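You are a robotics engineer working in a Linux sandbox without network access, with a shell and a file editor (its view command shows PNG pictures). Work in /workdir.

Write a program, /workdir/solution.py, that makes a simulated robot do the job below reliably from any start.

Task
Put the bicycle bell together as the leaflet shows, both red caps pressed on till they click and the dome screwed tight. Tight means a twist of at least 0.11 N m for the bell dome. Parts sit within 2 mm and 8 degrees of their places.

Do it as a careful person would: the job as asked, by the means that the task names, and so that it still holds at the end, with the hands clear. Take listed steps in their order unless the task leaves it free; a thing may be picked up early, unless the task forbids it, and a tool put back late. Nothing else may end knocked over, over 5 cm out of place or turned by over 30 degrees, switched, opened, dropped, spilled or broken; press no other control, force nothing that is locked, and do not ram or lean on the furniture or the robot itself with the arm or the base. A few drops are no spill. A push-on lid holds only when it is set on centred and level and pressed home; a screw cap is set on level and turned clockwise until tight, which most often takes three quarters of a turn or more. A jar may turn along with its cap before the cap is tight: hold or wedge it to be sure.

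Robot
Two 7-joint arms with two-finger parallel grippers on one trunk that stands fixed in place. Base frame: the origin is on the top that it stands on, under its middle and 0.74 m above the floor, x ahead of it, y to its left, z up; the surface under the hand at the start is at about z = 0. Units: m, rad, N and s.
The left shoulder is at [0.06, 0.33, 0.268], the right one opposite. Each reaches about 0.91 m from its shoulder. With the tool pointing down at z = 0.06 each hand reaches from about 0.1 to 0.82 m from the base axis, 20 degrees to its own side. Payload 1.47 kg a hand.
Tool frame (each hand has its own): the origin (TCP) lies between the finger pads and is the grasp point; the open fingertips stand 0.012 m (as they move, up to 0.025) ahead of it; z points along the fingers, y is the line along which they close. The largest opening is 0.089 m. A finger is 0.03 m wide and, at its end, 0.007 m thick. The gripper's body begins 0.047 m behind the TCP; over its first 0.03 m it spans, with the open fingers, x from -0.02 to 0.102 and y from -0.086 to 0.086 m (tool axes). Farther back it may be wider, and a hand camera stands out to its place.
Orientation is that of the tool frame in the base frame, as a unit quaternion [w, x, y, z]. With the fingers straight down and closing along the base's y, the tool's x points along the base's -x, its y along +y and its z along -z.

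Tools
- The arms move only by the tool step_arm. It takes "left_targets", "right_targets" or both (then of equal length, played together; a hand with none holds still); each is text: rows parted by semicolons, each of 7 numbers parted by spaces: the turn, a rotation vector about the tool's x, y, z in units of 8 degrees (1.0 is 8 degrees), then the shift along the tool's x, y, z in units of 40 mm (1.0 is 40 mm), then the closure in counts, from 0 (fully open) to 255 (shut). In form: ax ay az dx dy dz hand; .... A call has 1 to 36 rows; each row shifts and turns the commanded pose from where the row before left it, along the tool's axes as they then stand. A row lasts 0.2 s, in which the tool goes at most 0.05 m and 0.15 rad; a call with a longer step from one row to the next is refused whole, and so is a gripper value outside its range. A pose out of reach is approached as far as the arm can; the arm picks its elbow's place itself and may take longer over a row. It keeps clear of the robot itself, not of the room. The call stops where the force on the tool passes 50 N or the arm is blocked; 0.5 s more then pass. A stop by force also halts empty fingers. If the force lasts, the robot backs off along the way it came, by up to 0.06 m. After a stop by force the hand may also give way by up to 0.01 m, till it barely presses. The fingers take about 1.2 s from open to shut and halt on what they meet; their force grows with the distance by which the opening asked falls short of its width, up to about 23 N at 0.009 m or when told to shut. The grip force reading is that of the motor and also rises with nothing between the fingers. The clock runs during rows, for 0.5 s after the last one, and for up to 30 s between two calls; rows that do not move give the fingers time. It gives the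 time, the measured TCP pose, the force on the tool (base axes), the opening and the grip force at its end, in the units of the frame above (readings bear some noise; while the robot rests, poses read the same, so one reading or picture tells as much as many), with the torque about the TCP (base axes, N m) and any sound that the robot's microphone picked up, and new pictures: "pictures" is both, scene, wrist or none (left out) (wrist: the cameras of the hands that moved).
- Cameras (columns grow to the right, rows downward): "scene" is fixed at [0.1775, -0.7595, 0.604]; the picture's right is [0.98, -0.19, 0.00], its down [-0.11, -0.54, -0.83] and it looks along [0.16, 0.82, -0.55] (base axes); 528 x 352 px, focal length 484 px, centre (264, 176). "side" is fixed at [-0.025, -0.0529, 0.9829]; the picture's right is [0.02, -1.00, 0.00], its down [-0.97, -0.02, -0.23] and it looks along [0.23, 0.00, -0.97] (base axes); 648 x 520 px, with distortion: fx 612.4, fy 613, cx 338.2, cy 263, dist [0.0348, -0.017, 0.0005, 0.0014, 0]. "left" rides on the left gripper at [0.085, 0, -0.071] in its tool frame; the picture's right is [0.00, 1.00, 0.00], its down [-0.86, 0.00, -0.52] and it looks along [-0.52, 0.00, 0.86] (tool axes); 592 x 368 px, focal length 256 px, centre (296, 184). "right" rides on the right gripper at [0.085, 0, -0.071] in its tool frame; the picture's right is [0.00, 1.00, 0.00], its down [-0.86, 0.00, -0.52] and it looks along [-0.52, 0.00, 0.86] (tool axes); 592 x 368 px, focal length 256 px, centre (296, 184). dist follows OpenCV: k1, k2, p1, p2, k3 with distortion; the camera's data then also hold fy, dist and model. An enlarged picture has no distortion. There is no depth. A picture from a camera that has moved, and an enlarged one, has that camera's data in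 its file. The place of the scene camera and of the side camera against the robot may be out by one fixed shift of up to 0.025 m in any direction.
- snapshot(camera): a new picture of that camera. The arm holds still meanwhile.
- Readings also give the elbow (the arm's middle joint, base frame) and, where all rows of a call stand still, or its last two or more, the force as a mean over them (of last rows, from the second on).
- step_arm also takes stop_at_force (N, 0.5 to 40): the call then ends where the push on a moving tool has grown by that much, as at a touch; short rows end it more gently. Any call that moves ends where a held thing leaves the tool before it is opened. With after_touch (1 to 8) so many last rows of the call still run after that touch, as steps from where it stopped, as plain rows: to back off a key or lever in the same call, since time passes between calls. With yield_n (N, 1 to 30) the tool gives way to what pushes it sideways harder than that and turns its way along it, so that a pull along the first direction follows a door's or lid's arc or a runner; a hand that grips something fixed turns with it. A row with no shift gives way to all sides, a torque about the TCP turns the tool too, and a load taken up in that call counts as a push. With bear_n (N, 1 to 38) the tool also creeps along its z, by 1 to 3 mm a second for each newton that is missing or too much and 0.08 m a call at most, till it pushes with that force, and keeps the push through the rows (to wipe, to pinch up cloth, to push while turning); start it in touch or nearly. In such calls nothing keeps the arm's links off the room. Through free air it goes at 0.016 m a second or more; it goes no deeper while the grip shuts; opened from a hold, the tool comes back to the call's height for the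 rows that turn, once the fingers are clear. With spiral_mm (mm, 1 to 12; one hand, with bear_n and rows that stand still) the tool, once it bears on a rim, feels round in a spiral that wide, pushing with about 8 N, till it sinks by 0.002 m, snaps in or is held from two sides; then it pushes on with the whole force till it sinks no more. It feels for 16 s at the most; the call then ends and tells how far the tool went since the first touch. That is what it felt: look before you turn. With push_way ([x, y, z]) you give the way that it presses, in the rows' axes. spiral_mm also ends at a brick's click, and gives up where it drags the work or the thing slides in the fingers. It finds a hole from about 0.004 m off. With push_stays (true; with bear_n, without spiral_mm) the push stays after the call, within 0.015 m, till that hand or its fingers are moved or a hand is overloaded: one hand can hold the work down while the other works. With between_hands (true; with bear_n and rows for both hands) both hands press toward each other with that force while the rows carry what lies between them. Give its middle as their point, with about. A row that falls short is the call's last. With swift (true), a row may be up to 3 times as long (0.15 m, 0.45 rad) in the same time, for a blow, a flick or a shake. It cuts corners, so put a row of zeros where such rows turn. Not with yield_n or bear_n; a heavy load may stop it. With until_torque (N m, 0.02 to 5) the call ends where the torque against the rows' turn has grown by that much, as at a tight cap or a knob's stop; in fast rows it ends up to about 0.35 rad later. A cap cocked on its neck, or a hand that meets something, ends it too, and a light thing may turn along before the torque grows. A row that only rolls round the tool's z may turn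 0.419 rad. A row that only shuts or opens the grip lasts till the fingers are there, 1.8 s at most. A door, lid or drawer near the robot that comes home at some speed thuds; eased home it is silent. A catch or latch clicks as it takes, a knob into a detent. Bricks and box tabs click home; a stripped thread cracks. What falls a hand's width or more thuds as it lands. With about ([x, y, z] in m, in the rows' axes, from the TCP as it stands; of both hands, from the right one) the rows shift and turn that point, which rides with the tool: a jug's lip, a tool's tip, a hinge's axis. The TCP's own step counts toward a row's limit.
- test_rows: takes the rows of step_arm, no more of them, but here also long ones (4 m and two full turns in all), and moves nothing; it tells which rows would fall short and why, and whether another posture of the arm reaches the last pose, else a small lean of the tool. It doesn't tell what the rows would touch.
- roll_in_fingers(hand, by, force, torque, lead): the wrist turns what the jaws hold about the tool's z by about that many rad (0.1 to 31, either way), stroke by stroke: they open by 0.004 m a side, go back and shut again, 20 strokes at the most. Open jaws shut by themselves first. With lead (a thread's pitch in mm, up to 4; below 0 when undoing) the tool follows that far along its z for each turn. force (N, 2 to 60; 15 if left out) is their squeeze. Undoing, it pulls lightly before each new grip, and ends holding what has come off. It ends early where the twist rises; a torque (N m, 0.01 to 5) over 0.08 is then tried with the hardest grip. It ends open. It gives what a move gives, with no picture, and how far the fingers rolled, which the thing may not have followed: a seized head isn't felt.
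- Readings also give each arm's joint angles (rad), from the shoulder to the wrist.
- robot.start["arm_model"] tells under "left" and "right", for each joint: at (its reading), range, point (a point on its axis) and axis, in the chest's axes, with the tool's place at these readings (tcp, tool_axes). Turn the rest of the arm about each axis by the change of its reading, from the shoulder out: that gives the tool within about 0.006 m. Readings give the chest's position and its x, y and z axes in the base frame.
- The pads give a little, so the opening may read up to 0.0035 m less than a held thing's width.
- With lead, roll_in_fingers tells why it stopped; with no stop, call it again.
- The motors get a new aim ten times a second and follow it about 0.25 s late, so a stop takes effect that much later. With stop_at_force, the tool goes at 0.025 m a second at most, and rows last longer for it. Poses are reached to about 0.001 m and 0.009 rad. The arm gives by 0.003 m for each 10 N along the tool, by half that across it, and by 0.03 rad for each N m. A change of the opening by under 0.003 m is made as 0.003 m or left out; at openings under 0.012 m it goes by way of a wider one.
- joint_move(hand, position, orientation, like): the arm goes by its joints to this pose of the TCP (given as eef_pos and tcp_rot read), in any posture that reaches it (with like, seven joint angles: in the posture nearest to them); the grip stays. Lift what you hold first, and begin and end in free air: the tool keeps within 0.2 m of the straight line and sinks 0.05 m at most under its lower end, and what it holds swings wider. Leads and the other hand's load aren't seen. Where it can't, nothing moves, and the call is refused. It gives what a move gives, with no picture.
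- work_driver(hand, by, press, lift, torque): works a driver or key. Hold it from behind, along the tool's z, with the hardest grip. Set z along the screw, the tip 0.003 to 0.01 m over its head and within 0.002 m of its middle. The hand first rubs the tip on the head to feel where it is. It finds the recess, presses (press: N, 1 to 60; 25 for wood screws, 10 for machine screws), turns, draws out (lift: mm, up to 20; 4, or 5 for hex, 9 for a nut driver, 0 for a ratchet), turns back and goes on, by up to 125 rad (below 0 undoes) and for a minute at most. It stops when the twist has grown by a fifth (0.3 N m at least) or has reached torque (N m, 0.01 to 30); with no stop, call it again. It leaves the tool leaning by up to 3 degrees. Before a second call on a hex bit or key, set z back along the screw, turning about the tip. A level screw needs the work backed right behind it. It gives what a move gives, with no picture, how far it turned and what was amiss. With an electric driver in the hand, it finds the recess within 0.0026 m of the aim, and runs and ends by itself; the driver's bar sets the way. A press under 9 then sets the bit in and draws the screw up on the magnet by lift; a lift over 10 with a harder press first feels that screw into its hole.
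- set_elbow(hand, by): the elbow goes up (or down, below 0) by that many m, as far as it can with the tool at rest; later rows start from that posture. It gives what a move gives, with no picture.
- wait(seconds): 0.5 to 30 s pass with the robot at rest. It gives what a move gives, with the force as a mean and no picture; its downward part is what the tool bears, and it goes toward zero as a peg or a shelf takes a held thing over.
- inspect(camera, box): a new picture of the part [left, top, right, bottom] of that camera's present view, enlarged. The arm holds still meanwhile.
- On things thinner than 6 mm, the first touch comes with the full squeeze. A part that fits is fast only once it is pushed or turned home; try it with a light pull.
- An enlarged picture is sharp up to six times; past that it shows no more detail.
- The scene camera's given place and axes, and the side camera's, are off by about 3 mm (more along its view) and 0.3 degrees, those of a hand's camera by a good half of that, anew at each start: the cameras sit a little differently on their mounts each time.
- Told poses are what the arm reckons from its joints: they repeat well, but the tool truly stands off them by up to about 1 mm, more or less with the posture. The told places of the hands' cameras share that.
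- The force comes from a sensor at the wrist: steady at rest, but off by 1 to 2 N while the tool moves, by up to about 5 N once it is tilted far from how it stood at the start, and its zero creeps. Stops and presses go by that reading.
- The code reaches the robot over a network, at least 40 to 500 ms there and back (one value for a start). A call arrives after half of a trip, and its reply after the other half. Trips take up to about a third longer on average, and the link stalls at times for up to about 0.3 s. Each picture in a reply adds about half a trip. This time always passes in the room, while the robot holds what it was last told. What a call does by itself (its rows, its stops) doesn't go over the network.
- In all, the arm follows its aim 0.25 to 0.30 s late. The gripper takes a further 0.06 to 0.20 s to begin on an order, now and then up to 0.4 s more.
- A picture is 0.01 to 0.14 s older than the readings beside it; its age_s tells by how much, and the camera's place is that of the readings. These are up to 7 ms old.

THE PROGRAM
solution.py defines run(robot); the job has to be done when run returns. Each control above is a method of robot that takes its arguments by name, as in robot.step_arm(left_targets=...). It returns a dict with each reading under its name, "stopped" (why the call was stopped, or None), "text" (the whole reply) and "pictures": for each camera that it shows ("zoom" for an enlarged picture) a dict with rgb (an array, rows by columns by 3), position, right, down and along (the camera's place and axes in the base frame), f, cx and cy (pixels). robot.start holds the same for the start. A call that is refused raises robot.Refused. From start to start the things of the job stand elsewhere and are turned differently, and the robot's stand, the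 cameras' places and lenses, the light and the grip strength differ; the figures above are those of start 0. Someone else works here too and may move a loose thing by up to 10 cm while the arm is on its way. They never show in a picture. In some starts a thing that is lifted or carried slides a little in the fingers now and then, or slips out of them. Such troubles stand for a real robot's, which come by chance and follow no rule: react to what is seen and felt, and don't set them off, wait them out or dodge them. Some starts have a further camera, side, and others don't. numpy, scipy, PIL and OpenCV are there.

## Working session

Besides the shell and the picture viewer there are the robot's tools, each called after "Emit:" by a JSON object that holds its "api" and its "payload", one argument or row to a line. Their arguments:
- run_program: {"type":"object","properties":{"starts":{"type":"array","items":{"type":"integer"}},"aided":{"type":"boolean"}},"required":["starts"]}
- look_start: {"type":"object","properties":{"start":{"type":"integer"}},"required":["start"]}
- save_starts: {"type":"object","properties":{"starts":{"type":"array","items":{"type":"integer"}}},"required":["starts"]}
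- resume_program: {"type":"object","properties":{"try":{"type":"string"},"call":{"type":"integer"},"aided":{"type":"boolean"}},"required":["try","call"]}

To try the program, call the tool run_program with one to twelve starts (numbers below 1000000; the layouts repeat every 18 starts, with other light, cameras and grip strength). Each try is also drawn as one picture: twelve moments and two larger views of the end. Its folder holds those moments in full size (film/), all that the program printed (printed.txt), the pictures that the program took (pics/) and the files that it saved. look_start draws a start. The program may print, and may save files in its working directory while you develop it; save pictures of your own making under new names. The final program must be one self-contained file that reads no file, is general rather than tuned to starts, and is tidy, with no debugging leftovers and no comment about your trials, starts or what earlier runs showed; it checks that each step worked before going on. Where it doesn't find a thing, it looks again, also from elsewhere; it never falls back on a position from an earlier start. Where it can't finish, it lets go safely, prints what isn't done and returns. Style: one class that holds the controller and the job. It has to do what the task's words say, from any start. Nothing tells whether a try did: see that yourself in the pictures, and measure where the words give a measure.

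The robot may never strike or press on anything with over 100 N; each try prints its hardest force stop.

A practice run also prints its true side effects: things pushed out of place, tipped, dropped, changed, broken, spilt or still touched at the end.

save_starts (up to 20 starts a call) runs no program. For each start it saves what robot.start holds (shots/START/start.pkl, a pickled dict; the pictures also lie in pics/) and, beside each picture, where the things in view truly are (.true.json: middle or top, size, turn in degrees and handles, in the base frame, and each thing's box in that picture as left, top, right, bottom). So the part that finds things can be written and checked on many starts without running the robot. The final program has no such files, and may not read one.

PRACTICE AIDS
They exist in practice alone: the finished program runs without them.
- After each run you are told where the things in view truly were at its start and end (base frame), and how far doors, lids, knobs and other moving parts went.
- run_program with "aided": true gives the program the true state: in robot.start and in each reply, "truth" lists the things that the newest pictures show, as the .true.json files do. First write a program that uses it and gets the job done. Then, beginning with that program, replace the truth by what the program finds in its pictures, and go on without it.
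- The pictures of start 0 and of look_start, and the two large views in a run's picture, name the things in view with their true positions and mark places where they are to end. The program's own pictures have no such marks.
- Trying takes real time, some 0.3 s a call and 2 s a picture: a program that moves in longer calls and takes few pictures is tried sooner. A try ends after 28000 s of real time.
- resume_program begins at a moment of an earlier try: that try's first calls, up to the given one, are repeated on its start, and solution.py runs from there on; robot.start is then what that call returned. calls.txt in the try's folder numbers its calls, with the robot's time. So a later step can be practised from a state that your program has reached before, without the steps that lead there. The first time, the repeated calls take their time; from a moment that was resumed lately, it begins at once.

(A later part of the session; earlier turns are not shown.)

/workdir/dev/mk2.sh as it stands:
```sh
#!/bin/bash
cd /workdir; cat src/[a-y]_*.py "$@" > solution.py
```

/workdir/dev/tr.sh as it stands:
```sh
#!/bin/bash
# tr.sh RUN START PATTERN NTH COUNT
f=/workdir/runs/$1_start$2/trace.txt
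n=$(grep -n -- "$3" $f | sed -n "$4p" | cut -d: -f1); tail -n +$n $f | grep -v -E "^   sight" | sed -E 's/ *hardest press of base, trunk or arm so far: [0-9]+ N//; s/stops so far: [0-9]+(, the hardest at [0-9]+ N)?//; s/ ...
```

```bash
cd /workdir; cat src/a_geo.py | sed -n 1,251p
```

```text
"""Puts the bicycle bell together: lever, gear, rotor, two rings, two caps and the dome.

Lengths are in mm and angles in degrees; a pose is a 4 x 4 matrix. Things are found by colour in
the hand cameras' pictures and then measured by fitting the edges of their shapes.
"""
from collections import Counter, namedtuple
from contextlib import suppress
from functools import cache
from itertools import product

import cv2
import numpy as np
from scipy.spatial.distance import cdist
from scipy.spatial.transform import Rotation

# ---------------------------------------------------------------------------------- poses


def pose(at=(0, 0, 0), turn=(0, 0, 0)):
    """The pose with this origin and this rotation vector."""
    matrix = np.eye(4)
    matrix[:3, :3] = Rotation.from_rotvec(np.array(turn, float), degrees=True).as_matrix()
    matrix[:3, 3] = at
    return matrix


def shift(x=0.0, y=0.0, z=0.0):
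    return pose((x, y, z))


def spin(angle):
    return pose(turn=(0, 0, angle))


def inverse(matrix):
    return np.linalg.inv(matrix)


def carry(matrix, points):
    return np.asarray(points, float) @ matrix[:3, :3].T + matrix[:3, 3]


def turn_of(matrix):
    return Rotation.from_matrix(matrix[:3, :3]).as_rotvec(degrees=True)


def yaw_of(matrix):
    return np.degrees(np.arctan2(matrix[1, 0], matrix[0, 0]))


def tilt_of(matrix):
    return np.degrees(np.arccos(np.clip(matrix[2, 2], -1, 1)))


def wrap(angle, period=360):
    return (angle + period / 2) % period - period / 2


def unit(vector):
    return vector / np.linalg.norm(vector)


def ways_up(period):
    """Orientations spread evenly over all the ways that a thing with this turn of symmetry can lie."""
    tilts = [pose(turn=np.degrees(np.arccos(height)) * spin(137.5 * index)[:3, 0])
             for index, height in enumerate(np.linspace(1, -1, 130))]
    return [tilt @ spin(angle) for tilt in tilts for angle in range(0, period or 1, 20 if period > 20 else 9)]


def hand_pose(at, facing, pitch=0.0):
    """Fingers down, with the hand's camera on the side that `facing` points to."""
    return pose(at, (0, 0, facing)) @ pose(turn=(180, 0, 0)) @ pose(turn=(0, pitch, 0))


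# ---------------------------------------------------------------------------------- shapes
# A shape is a list of pieces. A piece may have "edges" (rows of point and tangent), "planes"
# that bound it and hide what lies behind, and a "cone" or "hull" whose outline depends on the eye.
# A piece that is "under" the rest shows its edges only from the side and from below.


def line(a, b, pitch=0.8):
    a, b = np.array(a, float), np.array(b, float)
    length = np.linalg.norm(b - a)
    count = max(2, round(length / pitch))
    along = (np.arange(count)[:, None] + 0.5) / count
    return np.hstack([a + along * (b - a), np.tile((b - a) / length, (count, 1))])


def circle(radius, z, at=(0, 0)):
    count = int(np.clip(8 * radius, 12, 100))
    angle = (np.arange(count) + 0.5) * 2 * np.pi / count
    c, s = np.cos(angle), np.sin(angle)
    return np.stack([at[0] + radius * c, at[1] + radius * s, z + 0 * c, -s, c, 0 * c], 1)


def marks(*edges):
    return {"edges": np.vstack(edges)}


def under(piece):
    return {**piece, "under": True}


def rod(radius, z0, z1, show="", at=(0, 0), top=None):
    """An upright cylinder or cone; `show` picks its t(op), b(ottom) and s(ide) edges."""
    top = radius if top is None else top
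    taper = (radius - top) / (z1 - z0)
    angle = np.linspace(0, 2 * np.pi, 24, endpoint=False)
    normals = np.stack([np.cos(angle), np.sin(angle), taper + 0 * angle], 1)
    sides = np.column_stack([normals, normals @ [*at, z0] + 0.99 * radius])
    rims = [circle(r, z, at) for r, z, key in ((top, z1, "t"), (radius, z0, "b")) if key in show]
    piece = {"planes": np.vstack([sides, [0, 0, 1, z1], [0, 0, -1, -z0]])}
    if rims:
        piece["edges"] = np.vstack(rims)
    if "s" in show:
        piece["cone"] = (np.array(at, float), radius, top, z0, z1)
    return piece


def slab(corners, z0, z1, show="", pitch=0.8):
    """An upright prism on a convex, anticlockwise outline."""
    planes, edges = [[0, 0, 1, z1], [0, 0, -1, -z0]], []
    for a, b in zip(corners, [*corners[1:], corners[0]]):
        normal = np.array([b[1] - a[1], a[0] - b[0]]) / np.hypot(b[0] - a[0], b[1] - a[1])
        planes.append([*normal, 0, normal @ a])
        ends = {"t": ((*a, z1), (*b, z1)), "b": ((*a, z0), (*b, z0)), "s": ((*a, z0), (*a, z1))}
        edges += [line(*ends[key], pitch) for key in show]
    return {"planes": np.array(planes), **(marks(*edges) if edges else {})}


def box(x0, x1, y0, y1):
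    return [(x0, y0), (x1, y0), (x1, y1), (x0, y1)]


def turned(corners, angle):
    return [tuple(carry(spin(angle), (x, y, 0))[:2]) for x, y in corners]


def cogs(count, root, tip, z):
    """The outline of a gear wheel's teeth."""
    tooth = [(root, -1.03), (tip, -0.58), (tip, 0.58), (root, 1.03), *turned([(root, -1.03)], 360 / count)]
    teeth = [turned(tooth, angle) for angle in np.arange(count) * 360 / count]
    return marks(*[line((*p, z), (*q, z), 0.9) for corners in teeth for p, q in zip(corners, corners[1:])])


def outline(shape, eye):
    """All edges of a shape as seen from `eye`, both in the shape's own frame."""
    shape = [piece for piece in shape if "under" not in piece or unit(eye)[2] < 0.3]
    edges = [piece["edges"] for piece in shape if "edges" in piece]
    for piece in shape:
        if "cone" in piece:
            at, r0, r1, z0, z1 = piece["cone"]
            x, y, z = eye - [*at, z0]
            spread = np.arccos(np.clip((r0 - (r0 - r1) / (z1 - z0) * z) / np.hypot(x, y), -1, 1))
            for angle in np.arctan2(y, x) + np.array([spread, -spread]):
                way = np.array([np.cos(angle), np.sin(angle)])
                edges.append(line([*(at + r0 * way), z0], [*(at + r1 * way), z1]))
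        if "hull" in piece:
            ahead = -unit(eye)
            rays = piece["hull"] - eye
            flat = rays @ np.linalg.svd([ahead])[2][1:].T / (rays @ ahead)[:, None]
            rim = piece["hull"][cv2.convexHull(np.float32(1000 * flat), returnPoints=False)[:, 0]]
            tangents = np.roll(rim, -1, 0) - np.roll(rim, 1, 0)
            edges.append(np.hstack([rim, tangents / np.linalg.norm(tangents, axis=1)[:, None]]))
    return np.vstack(edges)


def skin(shape):
    """Points all over a shape."""
    hulls = [piece["hull"] for piece in shape if "hull" in piece]
    return np.vstack([outline(shape, np.array([99.0, 0, 0]))[:, :3], *hulls])


def hidden(shape, points, eye):
    """Which points the shape hides from `eye`, all in the shape's own frame."""
    covered = np.zeros(len(points), bool)
    for planes in (piece["planes"] for piece in shape if "planes" in piece):
        rate = (eye - points) @ planes[:, :3].T
        reach = (planes[:, 3] - 0.06 - points @ planes[:, :3].T) / np.where(rate == 0, 1e-9, rate)
        covered |= np.where(rate < 0, reach, 0).max(1) < np.where(rate >= 0, reach, 1).min(1)
    return covered


def tip_reach(width):
    """How far the fingertips stand ahead of the TCP at this opening."""
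    return np.sqrt(55 ** 2 - (width / 2 - 9) ** 2) - 30


FINGER_AXES = np.array([[0, 1, 0, 0], [0, 0, 1, 0], [1, 0, 0, 0], [0, 0, 0, 1.0]])


def fingers(width, margin=0.0):
    """Both fingers; FINGER_AXES is this shape's pose in the tool frame."""
    tip, shape = tip_reach(width) + margin, []

    def plate(end, length, half, radius):
        angles = np.radians([0, 45, 90])
        near = [(end - radius + radius * np.sin(a), radius - half - radius * np.cos(a)) for a in angles]
        return [(end - length, -half), *near, *[(x, -y) for x, y in near[::-1]], (end - length, half)]

    for side in (1, -1):
        face, joint, back, strip = (side * (width / 2 + d) for d in (-margin, 1.9, 7 + margin, 12.5))
        inward = "b" if side > 0 else "t"
        shape += [slab(plate(tip, 38.4, 16 + margin, 2.6), *sorted((joint, back)), "tb", 1.5),
                  slab(plate(tip - 0.5, 36.5, 14.7 + margin, 2.4), *sorted((face, joint)), inward, 1.5),
                  slab(plate(tip - 8, 42, 7, 6.6), *sorted((back, strip))),
                  slab(box(tip - 70, tip - 44, -16, 16), *sorted((joint, joint + side * 28))),
                  marks(*[line((tip - z, x, a + 0.3 * side), (tip - z, x, b - 0.3 * side), 0.3) for z, x, a, b in
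                          ((0.76, 15.24, joint, back), (1.2, 14, face, joint))])]
    return shape


# The robot's trunk, in the base frame.
TRUNK = [rod(50, 0, 58, "tb"), rod(40, 58, 88, "tb"), slab(box(-150, 72, -29, 29), 88, 116, "tb"),
         slab(box(-150, 5, -25, 25), 116, 300, "tb")]

# The stand's origin is the foot of the centre post; the notch for the lever faces its -x.
LEVER_PIN, GEAR_PIN, PEGS = (-20, -2), (0, -14), ((0, 15.5), (0, -15.5))
STAND = [
    rod(28, -1, 0, "b"), marks(circle(28, 4), circle(26.2, 4)),
    rod(4, 0, 3, "ts"), rod(2.5, 3, 29, "s"), rod(2.5, 29, 30, "t", top=1.6),
    rod(2, 0, 8.2, "s", LEVER_PIN), rod(2, 8.2, 9, "t", LEVER_PIN, 1.2),
    rod(1.55, 0, 8.9, "s", GEAR_PIN), rod(1.55, 8.9, 9.6, "t", GEAR_PIN, 0.77),
    slab(box(-15.8, 15.8, 32.8, 49.6), -63, -7.3, "t", 2), slab(box(-12, 12, -45, 32), -32, -6),
    slab(box(-31.6, 31.6, -61.4, 61.4), -72, -63, "t", 4),
    *[slab([(x + u, y + v) for a in range(0, 360, 60) for u, v in turned([(5.94, 0)], a)], -63, -57.8, "t", 2)
      for x in (-22.9, 22.9) for y in (-52.8, 52.8)]]

# A part's origin is the top of its bore, the dome's the middle of its rim.
LEVER = [rod(4.8, -7, 0, "ts"), marks(circle(2.85, 0)), under(marks(circle(2.85, -7), circle(4.8, -7.1))),
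         slab(box(-20.1, -16.5, -7.7, 7.7), -6.2, 6.1, "tbs"), slab(box(-16.5, -4, -3.55, 3.55), -7, -4.7, "tb"),
         slab(turned([(3, -3.1), (18.74, -6.1), (19.3, 0), (18.74, 6.1), (3, 3.1)], -31.35), -7, -4.44, "tb")]
TOOTH = [(8.55, -1.03), (10.3, -0.58), (10.3, 0.58), (8.55, 1.03)]
GEAR = [rod(8.6, -5, 0), marks(circle(1.8, 0)), *[slab(turned(TOOTH, a), -5, 0) for a in range(0, 360, 18)],
        under(marks(*[line((*tip, -5), (*tip, 0)) for a in range(0, 360, 18) for tip in turned([(10.3, 0)], a)])),
        cogs(20, 8.55, 10.3, 0), under(cogs(20, 8.55, 10.3, -5)),
        under(rod(4.3, -9.5, -5, "bs")), under(marks(circle(1.8, -9.5)))]
ROTOR = [rod(6, -9, 0, "ts"), marks(circle(3.24, 0)), under(marks(circle(2.7, -16))),
         under(rod(4.4, -15.9, -9, "s")), under(cogs(8, 3.5, 5.2, -16)),
         slab(box(-4.95, 4.95, -20.4, 20.4), -8, -5.5, "tb"),
         *[piece for peg in PEGS for piece in (rod(2.5, -5.5, -2.5, "t", peg), rod(1.6, -2.5, 0.9, "s", peg),
                                               rod(1.6, 0.9, 1.5, "t", peg, 1.0))]]
RING = [rod(7, -3, 0, "tbs"), marks(circle(3.83, 0)), under(marks(circle(3.83, -3)))]
CAP = [rod(5, -7, -1, "tbs"), rod(5, -1, 0, "t", top=4), under(marks(circle(1.7, -7)))]
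DOME_PROFILE = [(29, 0), (29, 4), (28.8, 8), (28.3, 11), (27.5, 14), (26.4, 16.5), (25, 19), (23.3, 21.2),
                (21.2, 23.2), (18.5, 25), (15, 26.6), (11, 27.8), (6.25, 28.6)]
DOME = [{"hull": np.vstack([circle(r, z)[:, :3] for r, z in DOME_PROFILE])},
        marks(circle(6.25, 30), circle(6.25, 30)), rod(6.25, 28.6, 30, "b"), under(marks(circle(28, -0.1))),
        *[rod(r0 - 0.3, z0, z1, top=r1 - 0.3) for (r0, z0), (r1, z1) in zip(DOME_PROFILE[::2], DOME_PROFILE[2::2])]]
```

```bash
cd /workdir; sed "s/^DROP = {.*}; LAST/DROP = {}; LAST/" dev/dbg.py > dev/dbg0.py; dev/mk2.sh dev/dbg0.py; python -m py_compile solution.py && grep -n "^DROP" solution.py
```

```text
1729:DROP = {}; LAST = ''; NEAR = 0.2; FORCE_DRAG = 0.0; BACK = 0.0
```

Emit:
{"api": "run_program", "payload": {
  "starts": [806,803,824]
}}

```text
start 806: the program ran to its end; ended at 1462 s after 881 calls; force stops 0; side effects: none; picture: runs/044_start806/film.png
truly, at the start (base frame, m): thumb lever middle [0.238, 0.603, 0.027], turned -121.0 degrees; white gear middle [0.186, 0.636, 0.025], turned -121.0 degrees; yellow striker rotor middle [0.145, 0.66, 0.029], turned -121.0 degrees; brass striker ring middle [0.267, 0.331, 0.024], turned -75.0 degrees; brass striker ring middle [0.281, 0.281, 0.024], turned -75.0 degrees; red peg cap middle [0.223, 0.319, 0.024], turned -75.0 degrees; red peg cap middle [0.236, 0.269, 0.024], turned -75.0 degrees; bell dome middle [0.144, 0.46, 0.015], turned 98.0 degrees; cassette leaflet middle [0.504, -0.12, 0.133], turned -90.0 degrees; red knurled ring middle [0.293, 0.048, 0.026], turned -90.0 degrees; rusty sprocket middle [0.293, 0.128, 0.026], turned -90.0 degrees; sprocket board middle [0.255, 0.088, 0.014],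 turned -90.0 degrees; gold sprocket middle [0.217, 0.088, 0.026], turned -90.0 degrees; gear board middle [0.196, 0.63, 0.014], turned -121.0 degrees; new silver sprocket middle [0.217, 0.012, 0.026], turned -90.0 degrees; black sprocket middle [0.217, 0.164, 0.026], turned -90.0 degrees
truly, at the end (base frame, m): thumb lever middle [0.212, 0.436, 0.079], turned -89.0 degrees; white gear middle [0.235, 0.426, 0.077], turned -162.0 degrees; yellow striker rotor middle [0.235, 0.44, 0.084], turned -90.0 degrees; brass striker ring middle [0.235, 0.456, 0.087], turned 18.0 degrees; brass striker ring middle [0.235, 0.426, 0.087], turned -9.0 degrees; red peg cap middle [0.235, 0.456, 0.093], turned -115.0 degrees; red peg cap middle [0.235, 0.425, 0.093], turned 92.0 degrees; bell dome middle [0.235, 0.44, 0.094], turned 10.0 degrees
The bell is put together.

start 803: the program ran to its end; ended at 765 s after 435 calls; force stops 0; side effects: none; picture: runs/044_start803/film.png
truly, at the start (base frame, m): thumb lever middle [0.287, 0.141, 0.027], turned -74.0 degrees; white gear middle [0.227, 0.125, 0.025], turned -74.0 degrees; yellow striker rotor middle [0.181, 0.112, 0.029], turned -74.0 degrees; brass striker ring middle [0.159, -0.148, 0.024], turned -113.0 degrees; brass striker ring middle [0.139, -0.196, 0.024], turned -113.0 degrees; red peg cap middle [0.117, -0.13, 0.024], turned -113.0 degrees; red peg cap middle [0.097, -0.178, 0.024], turned -113.0 degrees; bell dome middle [0.32, -0.125, 0.015], turned -123.0 degrees; bell leaflet middle [0.546, -0.053, 0.133], turned -83.0 degrees; gear board middle [0.239, 0.129, 0.014], turned -74.0 degrees; rusty sprocket middle [0.293, -0.372, 0.026], turned -90.0 degrees; black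 sprocket middle [0.217, -0.336, 0.026], turned -90.0 degrees; red knurled ring middle [0.293, -0.452, 0.026], turned -90.0 degrees; gold sprocket middle [0.217, -0.412, 0.026], turned -90.0 degrees; sprocket board middle [0.255, -0.412, 0.014], turned -90.0 degrees; dome board middle [0.164, -0.178, 0.013], turned -113.0 degrees
truly, at the end (base frame, m): thumb lever middle [0.212, -0.064, 0.079], turned -90.0 degrees; white gear middle [0.235, -0.074, 0.077], turned -178.0 degrees; yellow striker rotor middle [0.235, -0.06, 0.084], turned -91.0 degrees; brass striker ring middle [0.235, -0.044, 0.087], turned -136.0 degrees; brass striker ring middle [0.235, -0.074, 0.087], turned -91.0 degrees; red peg cap middle [0.235, -0.044, 0.093], turned -164.0 degrees; red peg cap middle [0.235, -0.075, 0.093], turned -93.0 degrees; bell dome middle [0.235, -0.06, 0.094], turned -89.0 degrees
The bell is put together.

start 824: the program ran to its end; ended at 817 s after 463 calls; force stops 0; side effects: none; picture: runs/044_start824/film.png
truly, at the start (base frame, m): thumb lever middle [0.238, 0.603, 0.027], turned -121.0 degrees; white gear middle [0.186, 0.636, 0.025], turned -121.0 degrees; yellow striker rotor middle [0.145, 0.66, 0.029], turned -121.0 degrees; brass striker ring middle [0.267, 0.331, 0.024], turned -75.0 degrees; brass striker ring middle [0.281, 0.281, 0.024], turned -75.0 degrees; red peg cap middle [0.223, 0.319, 0.024], turned -75.0 degrees; red peg cap middle [0.236, 0.269, 0.024], turned -75.0 degrees; bell dome middle [0.144, 0.46, 0.015], turned 98.0 degrees; red knurled ring middle [0.293, 0.048, 0.026], turned -90.0 degrees; rusty sprocket middle [0.293, 0.128, 0.026], turned -90.0 degrees; cassette leaflet middle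 [0.504, -0.12, 0.133], turned -90.0 degrees; sprocket board middle [0.255, 0.088, 0.014], turned -90.0 degrees; new silver sprocket middle [0.217, 0.012, 0.026], turned -90.0 degrees; black sprocket middle [0.217, 0.164, 0.026], turned -90.0 degrees; gear board middle [0.196, 0.63, 0.014], turned -121.0 degrees; dome board middle [0.29, 0.31, 0.013], turned -75.0 degrees
truly, at the end (base frame, m): thumb lever middle [0.212, 0.436, 0.079], turned -89.0 degrees; white gear middle [0.235, 0.426, 0.077], turned -162.0 degrees; yellow striker rotor middle [0.235, 0.44, 0.084], turned -92.0 degrees; brass striker ring middle [0.236, 0.456, 0.087], turned -92.0 degrees; brass striker ring middle [0.235, 0.425, 0.087], turned -10.0 degrees; red peg cap middle [0.236, 0.456, 0.093], turned 144.0 degrees; red peg cap middle [0.234, 0.425, 0.093], turned 93.0 degrees; bell dome middle [0.235, 0.44, 0.094], turned 9.0 degrees
The bell is put together.
```

```bash
cd /workdir; grep -c . runs/044_start8*/trace.txt; grep -n HITCH runs/044_start8*/trace.txt; dev/tr.sh 044 824 "== pick dome" 1 60
```

```text
runs/044_start803/trace.txt:471
runs/044_start806/trace.txt:939
runs/044_start824/trace.txt:455
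runs/044_start806/trace.txt:54:HITCH the lever has slipped out of the fingers
runs/044_start806/trace.txt:527:HITCH the cap is not in the fingers
runs/044_start806/trace.txt:769:HITCH the fingers cannot get round the dome
runs/044_start806/trace.txt:809:HITCH the dome has slipped out of the fingers
runs/044_start824/trace.txt:324:HITCH the fingers cannot get round the dome
== pick dome
 plans 56 2.0s [(6.1, 'l', 150, 144, 0), (7.0, 'l', 150, 336, 0), (7.3, 'l', 150, 312, 0)]
476 move l [197.3 441.2 140. ] 80 err [-0.4 0. -0. ] F [-0.9 0.3 0.1] w 12.7 
477 move l [197.3 441.2 190. ] 80 err [-0.5 -0.4 -0.1] F [-0.7 0.4 0.2] w 12.7 
480 swing l [209.6 431.8 190. ] 159 err [0.1 -0.8 0.2] F [-0.5 -0.9 0.1] w 12.7 [36 -38 -43 149 151 -67 -6] 
482 move l [209.6 431.8 145. ] 159 err [-0.1 -0.7 0.2] F [-0.5 -1. -0.1] w 67.5 
488 move l [144.7 458.2 59.5] 159 err [0.1 -0.1 0.3] F [-0.4 -0.8 -0.1] w 67.5 
 cross_sight dome v[85, 86] at [144.35 459.72 -1.23] yaw 0.1 tilt 2.1 q 0.73 d [0.82 -0.05 -0.33 -1.69 -1.36 -0. ]
490 move l [144. 459.8 55.8] 159 err [-0. -0.1 -0.4] F [-0.4 -0.8 -0. ] w 67.5 
492 move l [144. 459.8 23.8] 159 err [-0.4 -0.1 -11.4] F [-0.3 -0.8 -0.1] w 67.5 [31 -31 -67 169 127 -36 -8] FAIL 
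HITCH the fingers cannot get round the dome
494 move l [144.4 459.6 140. ] 159 err [0.8 -0.9 0.2] F [-0.5 -0.9 0. ] w 67.5 
496 move l [144.4 459.6 140. ] 159 err [0.6 -0.7 0.1] F [-0.5 -0.7 0.1] w 0.0 
497 move l [170. 459.6 190. ] 159 err [1.3 -1. -0.5] F [-0.3 -0.8 0.1] w 0.0 
506 swing l [330. 250. 290.] -0 err [-0.6 -0.8 -0.1] F [0.1 0.9 -0.1] w 0.0 [16 -40 0 141 0 79 16] 
507 swing l [340. 549.8 320. ] 0 err [-0.3 -0.6 -0.3] F [0.1 1. 0. ] w 0.0 [-25 -33 -14 133 0 69 -37] 
516 swing l [340. 649.8 320. ] 0 err [0.2 -0.1 0.2] F [0.3 0.8 0.2] w 0.0 [-21 -19 -28 121 0 68 -49] 
 EXAMINE dome [142. 462. 20.] v88-89 [143.55 458.63 0.1 ] yaw -0 tilt 1 low -0.7
525 swing l [330. 250. 290.] -180 err [0.4 0.6 -0. ] F [-0.1 -0.9 0. ] w 0.0 [-72 -33 60 119 -151 -80 -22] 
527 swing l [235.4 486.9 209.1] -90 err [-0.5 0.6 -0.3] F [0.7 -0.3 0.1] w 0.0 [-117 -33 53 138 -152 -67 9] 
528 move l [235.5 486.9 209.2] -90 err [0.4 0.4 -0.3] F [0.9 -0.1 0.1] w 18.0 
534 move l [235.3 416.9 144.2] -90 err [0.3 0.3 0.3] F [0.8 -0.1 -0. ] w 18.0 
 cross_sight stand v[90, 91] at [234.73 439.84 71.46] yaw 0.1 tilt 0.1 q 0.68 d [-0.65 0.4 0.15 0.06 0.13 0.17]
TURN straighten rotor -2.0
536 move l [235.3 416.9 190. ] -90 err [0.5 0.1 -0.4] F [0.9 -0.1 0.1] w 18.0 
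544 swing l [330. 250. 290.] -0 err [-0.2 0.4 0.3] F [0.2 0.9 0.1] w 18.0 [16 -39 1 141 0 79 16] 
550 swing l [330. 250. 290.] 180 err [-0.1 -0.1 -0.1] F [0.1 -0.9 0.1] w 18.0 [105 -32 -60 119 152 -80 54] 
553 swing l [243.7 361.7 199.9] 80 err [-0.4 0.1 -0.3] F [-0.9 0.2 0.1] w 18.0 [61 -42 -43 148 151 -68 -62] 
555 move l [243.7 361.7 199.9] 80 err [-0.4 0.1 -0.2] F [-0.8 0.1 0. ] w 12.7 
561 move l [196.7 441. 134.9] 80 err [-0.4 -0.3 0.1] F [-0.8 0.1 0.1] w 12.7 
 cross_sight stand v[92, 93] at [235.49 439.37 71.51] yaw -0.1 tilt 0.1 q 0.85 d [0.76 -0.53 0.13 -0.01 -0.06 -0.19]
TURN straighten lever 0.8
== pick dome
 plans 79 2.0s [(5.4, 'l', 150, 144, 0), (6.1, 'l', 150, 336, 0), (6.5, 'l', 150, 312, 0)]
 relays 481 19.7s [(37.3, 'l', 0, 56, 'lean', 30), (37.6, 'l', 0, 56, 'lean', 30)]
585 move l [196.7 441. 140. ] 80 err [-0.4 -0.4 -0.2] F [-0.9 0.2 0.1] w 12.7 
586 move l [196.7 441. 190. ] 80 err [-0.4 -0. 0.2] F [-1. 0.1 0.2] w 12.7 
595 swing l [330. 250. 290.] -0 err [0.2 -0.1 0.6] F [0.1 0.9 -0.1] w 12.7 [16 -39 0 141 1 79 16] 
598 swing l [83.4 457.3 190. ] 112 err [-0.2 -0.3 0.2] F [-0.9 0.2 0.2] w 12.7 [-74 -46 -18 159 0 93 28] 
600 move l [83.3 457.3 145. ] 112 err [-0.6 -0.2 0.2] F [-0.9 -0. 0.4] w 68.5 
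606 move l [144.6 460.3 65.1] 112 err [0. -0.1 0.6] F [-0.9 -0. 0.4] w 68.5 
 cross_sight dome v[94, 95] at [144.53 458.46 -0.63] yaw 0.0 tilt 1.8 q 0.77 d [1. -0.16 -0.71 -1.29 -1.39 0. ]
607 move l [144. 459.8 60.6] 111 err [-0.1 0.2 -0.1] F [-0.8 -0.1 0.4] w 68.5 
610 move l [144. 459.8 28.6] 111 err [0.2 -0.1 0.1] F [-0.7 -0. 0.4] w 68.5 
612 move l [144. 459.8 28.6] 111 err [0.1 -0.1 0.1] F [-0.7 -0.2 0.3] w 56.5 
614 move l [144. 459.8 28.6] 111 err [0.1 -0.1 0.1] F [-0.8 -0.2 0.4] w 56.5 
616 move l [144. 459.8 48.6] 111 err [-0. -0.2 -0.2] F [-0.4 0. 0.8] w 56.5 
 fit dome v[96] at [144.07 458.39 19.24] yaw 96.0 tilt 0.3 q 0.88 d [-0.3 0.08 -0.48 0.12 0.28 0. ]
618 move l [83.3 457.3 145. ] 112 err [-0.5 -0.6 -0.4] F [-0.6 0.1 0.9] w 56.5 
== place dome [13.64 -0.07 25.91 -168.74 -22.14 44.7 ]
621 move l [170. 457.3 190. ] 112 err [0.2 -0.1 -0.5] F [-0.5 0. 0.8] w 56.5 
623 swing l [271. 387.1 204.7] 15 err [0.3 0.4 0.7] F [-0.2 0.6 0.4] w 56.5 [-15 -22 0 142 0 90 0] 
624 move l [271. 387.1 204.7] 15 err [0.1 0. 0.6] F [-0.1 0.6 0.4] w 56.5 
629 move l [236.4 439.8 155.7] 15 err [-0.5 -0.7 0.6] F [-0.2 0.6 0.4] w 56.5 
 fit dome v[99] at [234.43 439.97 125.94] yaw 0.1 tilt 0.4 q 0.84 d [-0.2 -0.05 -0.19 -0.07 -0.27 0. ]
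 cross_sight stand v[97, 98] at [233.92 439.55 70.93] yaw 0.0 tilt 0.1 q 0.89 d [-1.58 0.21 -0.51 -0.05 0.02 0.16]
631 move l [235.2 439.9 136.5] 15 err [-0.4 -0.4 0.8] F [-0.1 0.7 0.3] w 56.5 
638 move l [235.2 439.9 109. ] 15 err [-0.7 -0.2 -1.4] F [-0.5 0.9 -0.5] w 56.5 [-19 -15 -7 153 -8 72 -6] FAIL stopped in row 30 (left hand): touch
 fit dome v[100] at [234.12 439.63 80.87] yaw -0.4 tilt 0.2 q 0.91 d [-0.24 -0.1 -0.39 -0.04 -0.16 0. ]
640 move l [235. 439.2 110.6] -30 err [0. -0.6 0.1] F [0.4 -1.2 0.1] w 56.5 
```

```bash
cd /workdir; dev/mk2.sh dev/dbg.py; python -m py_compile solution.py && grep -n "^DROP" solution.py
```

```text
1729:DROP = {'lever': 1, 'ring': 1, 'cap': 1, 'dome': 1}; LAST = ''; NEAR = 0.2; FORCE_DRAG = 0.0; BACK = 0.0
```

Emit:
{"api": "run_program", "payload": {
  "starts": [608,610,611,625,607,604]
}}

```text
start 608: the program ran to its end; ended at 3288 s after 1971 calls; force stops 0; side effects: none; picture: runs/045_start608/film.png
truly, at the start (base frame, m): thumb lever middle [0.238, 0.603, 0.027], turned -121.0 degrees; white gear middle [0.186, 0.636, 0.025], turned -121.0 degrees; yellow striker rotor middle [0.145, 0.66, 0.029], turned -121.0 degrees; brass striker ring middle [0.267, 0.331, 0.024], turned -75.0 degrees; brass striker ring middle [0.281, 0.281, 0.024], turned -75.0 degrees; red peg cap middle [0.223, 0.319, 0.024], turned -75.0 degrees; red peg cap middle [0.236, 0.269, 0.024], turned -75.0 degrees; bell dome middle [0.144, 0.46, 0.015], turned 98.0 degrees; red knurled ring middle [0.293, 0.048, 0.026], turned -90.0 degrees; cassette leaflet middle [0.504, -0.12, 0.133], turned -90.0 degrees; rusty sprocket middle [0.293, 0.128, 0.026], turned -90.0 degrees; gold sprocket middle [0.217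, 0.088, 0.026], turned -90.0 degrees; new silver sprocket middle [0.217, 0.012, 0.026], turned -90.0 degrees; sprocket board middle [0.255, 0.088, 0.014], turned -90.0 degrees; gear board middle [0.196, 0.63, 0.014], turned -121.0 degrees; black sprocket middle [0.217, 0.164, 0.026], turned -90.0 degrees
truly, at the end (base frame, m): thumb lever middle [0.213, 0.436, 0.079], turned -89.0 degrees; white gear middle [0.235, 0.426, 0.077], turned -139.0 degrees; brass striker ring middle [0.306, 0.794, 0.007], turned -102.0 degrees; brass striker ring middle [0.301, 0.763, 0.007], turned 82.0 degrees; red peg cap middle [0.301, 0.795, 0.006], turned 80.0 degrees; red peg cap middle [0.296, 0.764, 0.006], turned 80.0 degrees; bell dome middle [0.235, 0.44, 0.094], turned 11.0 degrees
Not done: straightening the rotor.

start 610: the program ran to its end; ended at 1321 s after 584 calls; force stops 0; side effects: none; picture: runs/045_start610/film.png
truly, at the start (base frame, m): thumb lever middle [0.327, 0.109, 0.027], turned -95.0 degrees; white gear middle [0.266, 0.116, 0.025], turned -95.0 degrees; yellow striker rotor middle [0.218, 0.12, 0.029], turned -95.0 degrees; brass striker ring middle [0.176, -0.172, 0.024], turned -104.0 degrees; brass striker ring middle [0.163, -0.222, 0.024], turned -104.0 degrees; red peg cap middle [0.131, -0.16, 0.024], turned -104.0 degrees; red peg cap middle [0.119, -0.211, 0.024], turned -104.0 degrees; bell dome middle [0.329, 0.002, 0.015], turned -153.0 degrees; rusty sprocket middle [0.293, -0.372, 0.026], turned -90.0 degrees; bell leaflet middle [0.53, -0.029, 0.133], turned -93.0 degrees; black sprocket middle [0.217, -0.336, 0.026], turned -90.0 degrees; red knurled ring middle [0.293, -0.452, 0.026],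 turned -90.0 degrees; sprocket board middle [0.255, -0.412, 0.014], turned -90.0 degrees; gold sprocket middle [0.217, -0.412, 0.026], turned -90.0 degrees; gear board middle [0.278, 0.115, 0.014], turned -95.0 degrees; dome board middle [0.185, -0.201, 0.013], turned -104.0 degrees
truly, at the end (base frame, m): thumb lever middle [0.212, -0.064, 0.079], turned -90.0 degrees; white gear middle [0.235, -0.074, 0.077], turned -146.0 degrees; yellow striker rotor middle [0.235, -0.06, 0.084], turned -88.0 degrees; brass striker ring middle [0.234, -0.045, 0.087], turned 51.0 degrees; brass striker ring middle [0.235, -0.075, 0.087], turned -52.0 degrees; red peg cap middle [0.234, -0.044, 0.093], turned 89.0 degrees; red peg cap middle [0.236, -0.075, 0.093], turned -79.0 degrees; bell dome middle [0.235, -0.06, 0.094], turned -40.0 degrees
The bell is put together.

start 611: the program ran to its end; ended at 1546 s after 658 calls; force stops 0; side effects: none; picture: runs/045_start611/film.png
truly, at the start (base frame, m): thumb lever middle [0.331, 0.186, 0.027], turned -97.0 degrees; white gear middle [0.27, 0.196, 0.025], turned -97.0 degrees; yellow striker rotor middle [0.222, 0.202, 0.029], turned -97.0 degrees; brass striker ring middle [0.271, -0.088, 0.024], turned -96.0 degrees; brass striker ring middle [0.266, -0.14, 0.024], turned -96.0 degrees; red peg cap middle [0.225, -0.083, 0.024], turned -96.0 degrees; red peg cap middle [0.22, -0.135, 0.024], turned -96.0 degrees; bell dome middle [0.103, 0.024, 0.015], turned 59.0 degrees; bell leaflet middle [0.522, -0.025, 0.133], turned -88.0 degrees; dome board middle [0.284, -0.116, 0.013], turned -96.0 degrees; rusty sprocket middle [0.293, -0.272, 0.026], turned -90.0 degrees; black sprocket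 middle [0.217, -0.236, 0.026], turned -90.0 degrees; gear board middle [0.282, 0.194, 0.014], turned -97.0 degrees; red knurled ring middle [0.293, -0.352, 0.026], turned -90.0 degrees; gold sprocket middle [0.217, -0.312, 0.026], turned -90.0 degrees; sprocket board middle [0.255, -0.312, 0.014], turned -90.0 degrees
truly, at the end (base frame, m): thumb lever middle [0.212, 0.036, 0.079], turned -90.0 degrees; white gear middle [0.235, 0.026, 0.077], turned -145.0 degrees; yellow striker rotor middle [0.235, 0.04, 0.084], turned -92.0 degrees; brass striker ring middle [0.235, 0.056, 0.087], turned -100.0 degrees; brass striker ring middle [0.234, 0.024, 0.087], turned -124.0 degrees; red peg cap middle [0.235, 0.056, 0.093], turned 149.0 degrees; red peg cap middle [0.234, 0.025, 0.093], turned -116.0 degrees; bell dome middle [0.235, 0.04, 0.094], turned -79.0 degrees
The bell is put together.

start 625: the program ran to its end; ended at 2412 s after 1001 calls; force stops 0; side effects: none; picture: runs/045_start625/film.png
truly, at the start (base frame, m): thumb lever middle [0.292, 0.657, 0.027], turned -71.0 degrees; white gear middle [0.233, 0.639, 0.025], turned -71.0 degrees; yellow striker rotor middle [0.188, 0.624, 0.029], turned -71.0 degrees; brass striker ring middle [0.27, 0.359, 0.024], turned -84.0 degrees; brass striker ring middle [0.275, 0.308, 0.024], turned -84.0 degrees; red peg cap middle [0.224, 0.354, 0.024], turned -84.0 degrees; red peg cap middle [0.23, 0.303, 0.024], turned -84.0 degrees; bell dome middle [0.13, 0.456, 0.015], turned -179.0 degrees; cassette leaflet middle [0.504, -0.07, 0.133], turned -90.0 degrees; red knurled ring middle [0.293, 0.098, 0.026], turned -90.0 degrees; rusty sprocket middle [0.293, 0.178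, 0.026], turned -90.0 degrees; sprocket board middle [0.255, 0.138, 0.014], turned -90.0 degrees; gear board middle [0.245, 0.643, 0.014], turned -71.0 degrees; black sprocket middle [0.217, 0.214, 0.026], turned -90.0 degrees; red scrap tray middle [0.24, -0.245, 0.013], turned -90.0 degrees
truly, at the end (base frame, m): thumb lever middle [0.212, 0.486, 0.079], turned -89.0 degrees; white gear middle [0.235, 0.476, 0.077], turned -162.0 degrees; yellow striker rotor middle [0.235, 0.49, 0.084], turned -90.0 degrees; brass striker ring middle [0.235, 0.505, 0.087], turned 152.0 degrees; brass striker ring middle [0.236, 0.475, 0.087], turned -156.0 degrees; red peg cap middle [0.235, 0.505, 0.093], turned -62.0 degrees; bell dome middle [0.37, 0.853, 0.015], turned -104.0 degrees
Stopped: the dome could not be fitted.
Not done: dome.

start 607: the program ran to its end; ended at 419 s after 104 calls; force stops 0; side effects: none; picture: runs/045_start607/film.png
truly, at the start (base frame, m): thumb lever middle [0.292, 0.657, 0.027], turned -71.0 degrees; white gear middle [0.233, 0.639, 0.025], turned -71.0 degrees; yellow striker rotor middle [0.188, 0.624, 0.029], turned -71.0 degrees; brass striker ring middle [0.27, 0.359, 0.024], turned -84.0 degrees; brass striker ring middle [0.275, 0.308, 0.024], turned -84.0 degrees; red peg cap middle [0.224, 0.354, 0.024], turned -84.0 degrees; red peg cap middle [0.23, 0.303, 0.024], turned -84.0 degrees; bell dome middle [0.13, 0.456, 0.015], turned -179.0 degrees; cassette leaflet middle [0.504, -0.07, 0.133], turned -90.0 degrees; red knurled ring middle [0.293, 0.098, 0.026], turned -90.0 degrees; gear board middle [0.245, 0.643, 0.014], turned -71.0 degrees; new silver sprocket middle [0.217, 0.062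, 0.026], turned -90.0 degrees; rusty sprocket middle [0.293, 0.178, 0.026], turned -90.0 degrees; gold sprocket middle [0.217, 0.138, 0.026], turned -90.0 degrees; sprocket board middle [0.255, 0.138, 0.014], turned -90.0 degrees; black sprocket middle [0.217, 0.214, 0.026], turned -90.0 degrees
truly, at the end (base frame, m): thumb lever middle [0.224, 0.489, 0.017], turned -97.0 degrees; white gear middle [0.233, 0.639, 0.025], turned -71.0 degrees; yellow striker rotor middle [0.188, 0.624, 0.029], turned -71.0 degrees; brass striker ring middle [0.27, 0.359, 0.024], turned -84.0 degrees; brass striker ring middle [0.275, 0.308, 0.024], turned -84.0 degrees; red peg cap middle [0.224, 0.354, 0.024], turned -84.0 degrees; red peg cap middle [0.23, 0.303, 0.024], turned -84.0 degrees; bell dome middle [0.13, 0.455, 0.015], turned -179.0 degrees
Stopped: the lever is not to be seen where a hand can get at it.
Not done: lever, gear, rotor, ring, ring, cap, cap, dome.

start 604: the program ran to its end; ended at 1667 s after 1079 calls; force stops 0; side effects: none; picture: runs/045_start604/film.png
truly, at the start (base frame, m): thumb lever middle [0.25, 0.61, 0.027], turned -78.0 degrees; white gear middle [0.189, 0.599, 0.025], turned -78.0 degrees; yellow striker rotor middle [0.142, 0.59, 0.029], turned -78.0 degrees; brass striker ring middle [0.28, 0.309, 0.024], turned -84.0 degrees; brass striker ring middle [0.286, 0.258, 0.024], turned -84.0 degrees; red peg cap middle [0.234, 0.305, 0.024], turned -84.0 degrees; red peg cap middle [0.24, 0.253, 0.024], turned -84.0 degrees; bell dome middle [0.358, 0.358, 0.021], turned -138.0 degrees; red knurled ring middle [0.293, 0.048, 0.026], turned -90.0 degrees; cassette leaflet middle [0.504, -0.12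, 0.133], turned -90.0 degrees; rusty sprocket middle [0.293, 0.128, 0.026], turned -90.0 degrees; new silver sprocket middle [0.217, 0.012, 0.026], turned -90.0 degrees; gold sprocket middle [0.217, 0.088, 0.026], turned -90.0 degrees; sprocket board middle [0.255, 0.088, 0.014], turned -90.0 degrees; black sprocket middle [0.217, 0.164, 0.026], turned -90.0 degrees; dome board middle [0.299, 0.285, 0.013], turned -84.0 degrees
truly, at the end (base frame, m): thumb lever middle [0.212, 0.436, 0.079], turned -90.0 degrees; white gear middle [0.235, 0.426, 0.077], turned 154.0 degrees; yellow striker rotor middle [0.235, 0.44, 0.084], turned -91.0 degrees; brass striker ring middle [0.234, 0.425, 0.087], turned -163.0 degrees; red peg cap middle [0.234, 0.425, 0.093], turned 30.0 degrees; bell dome middle [0.235, 0.44, 0.094], turned -3.0 degrees
The bell is put together.
```

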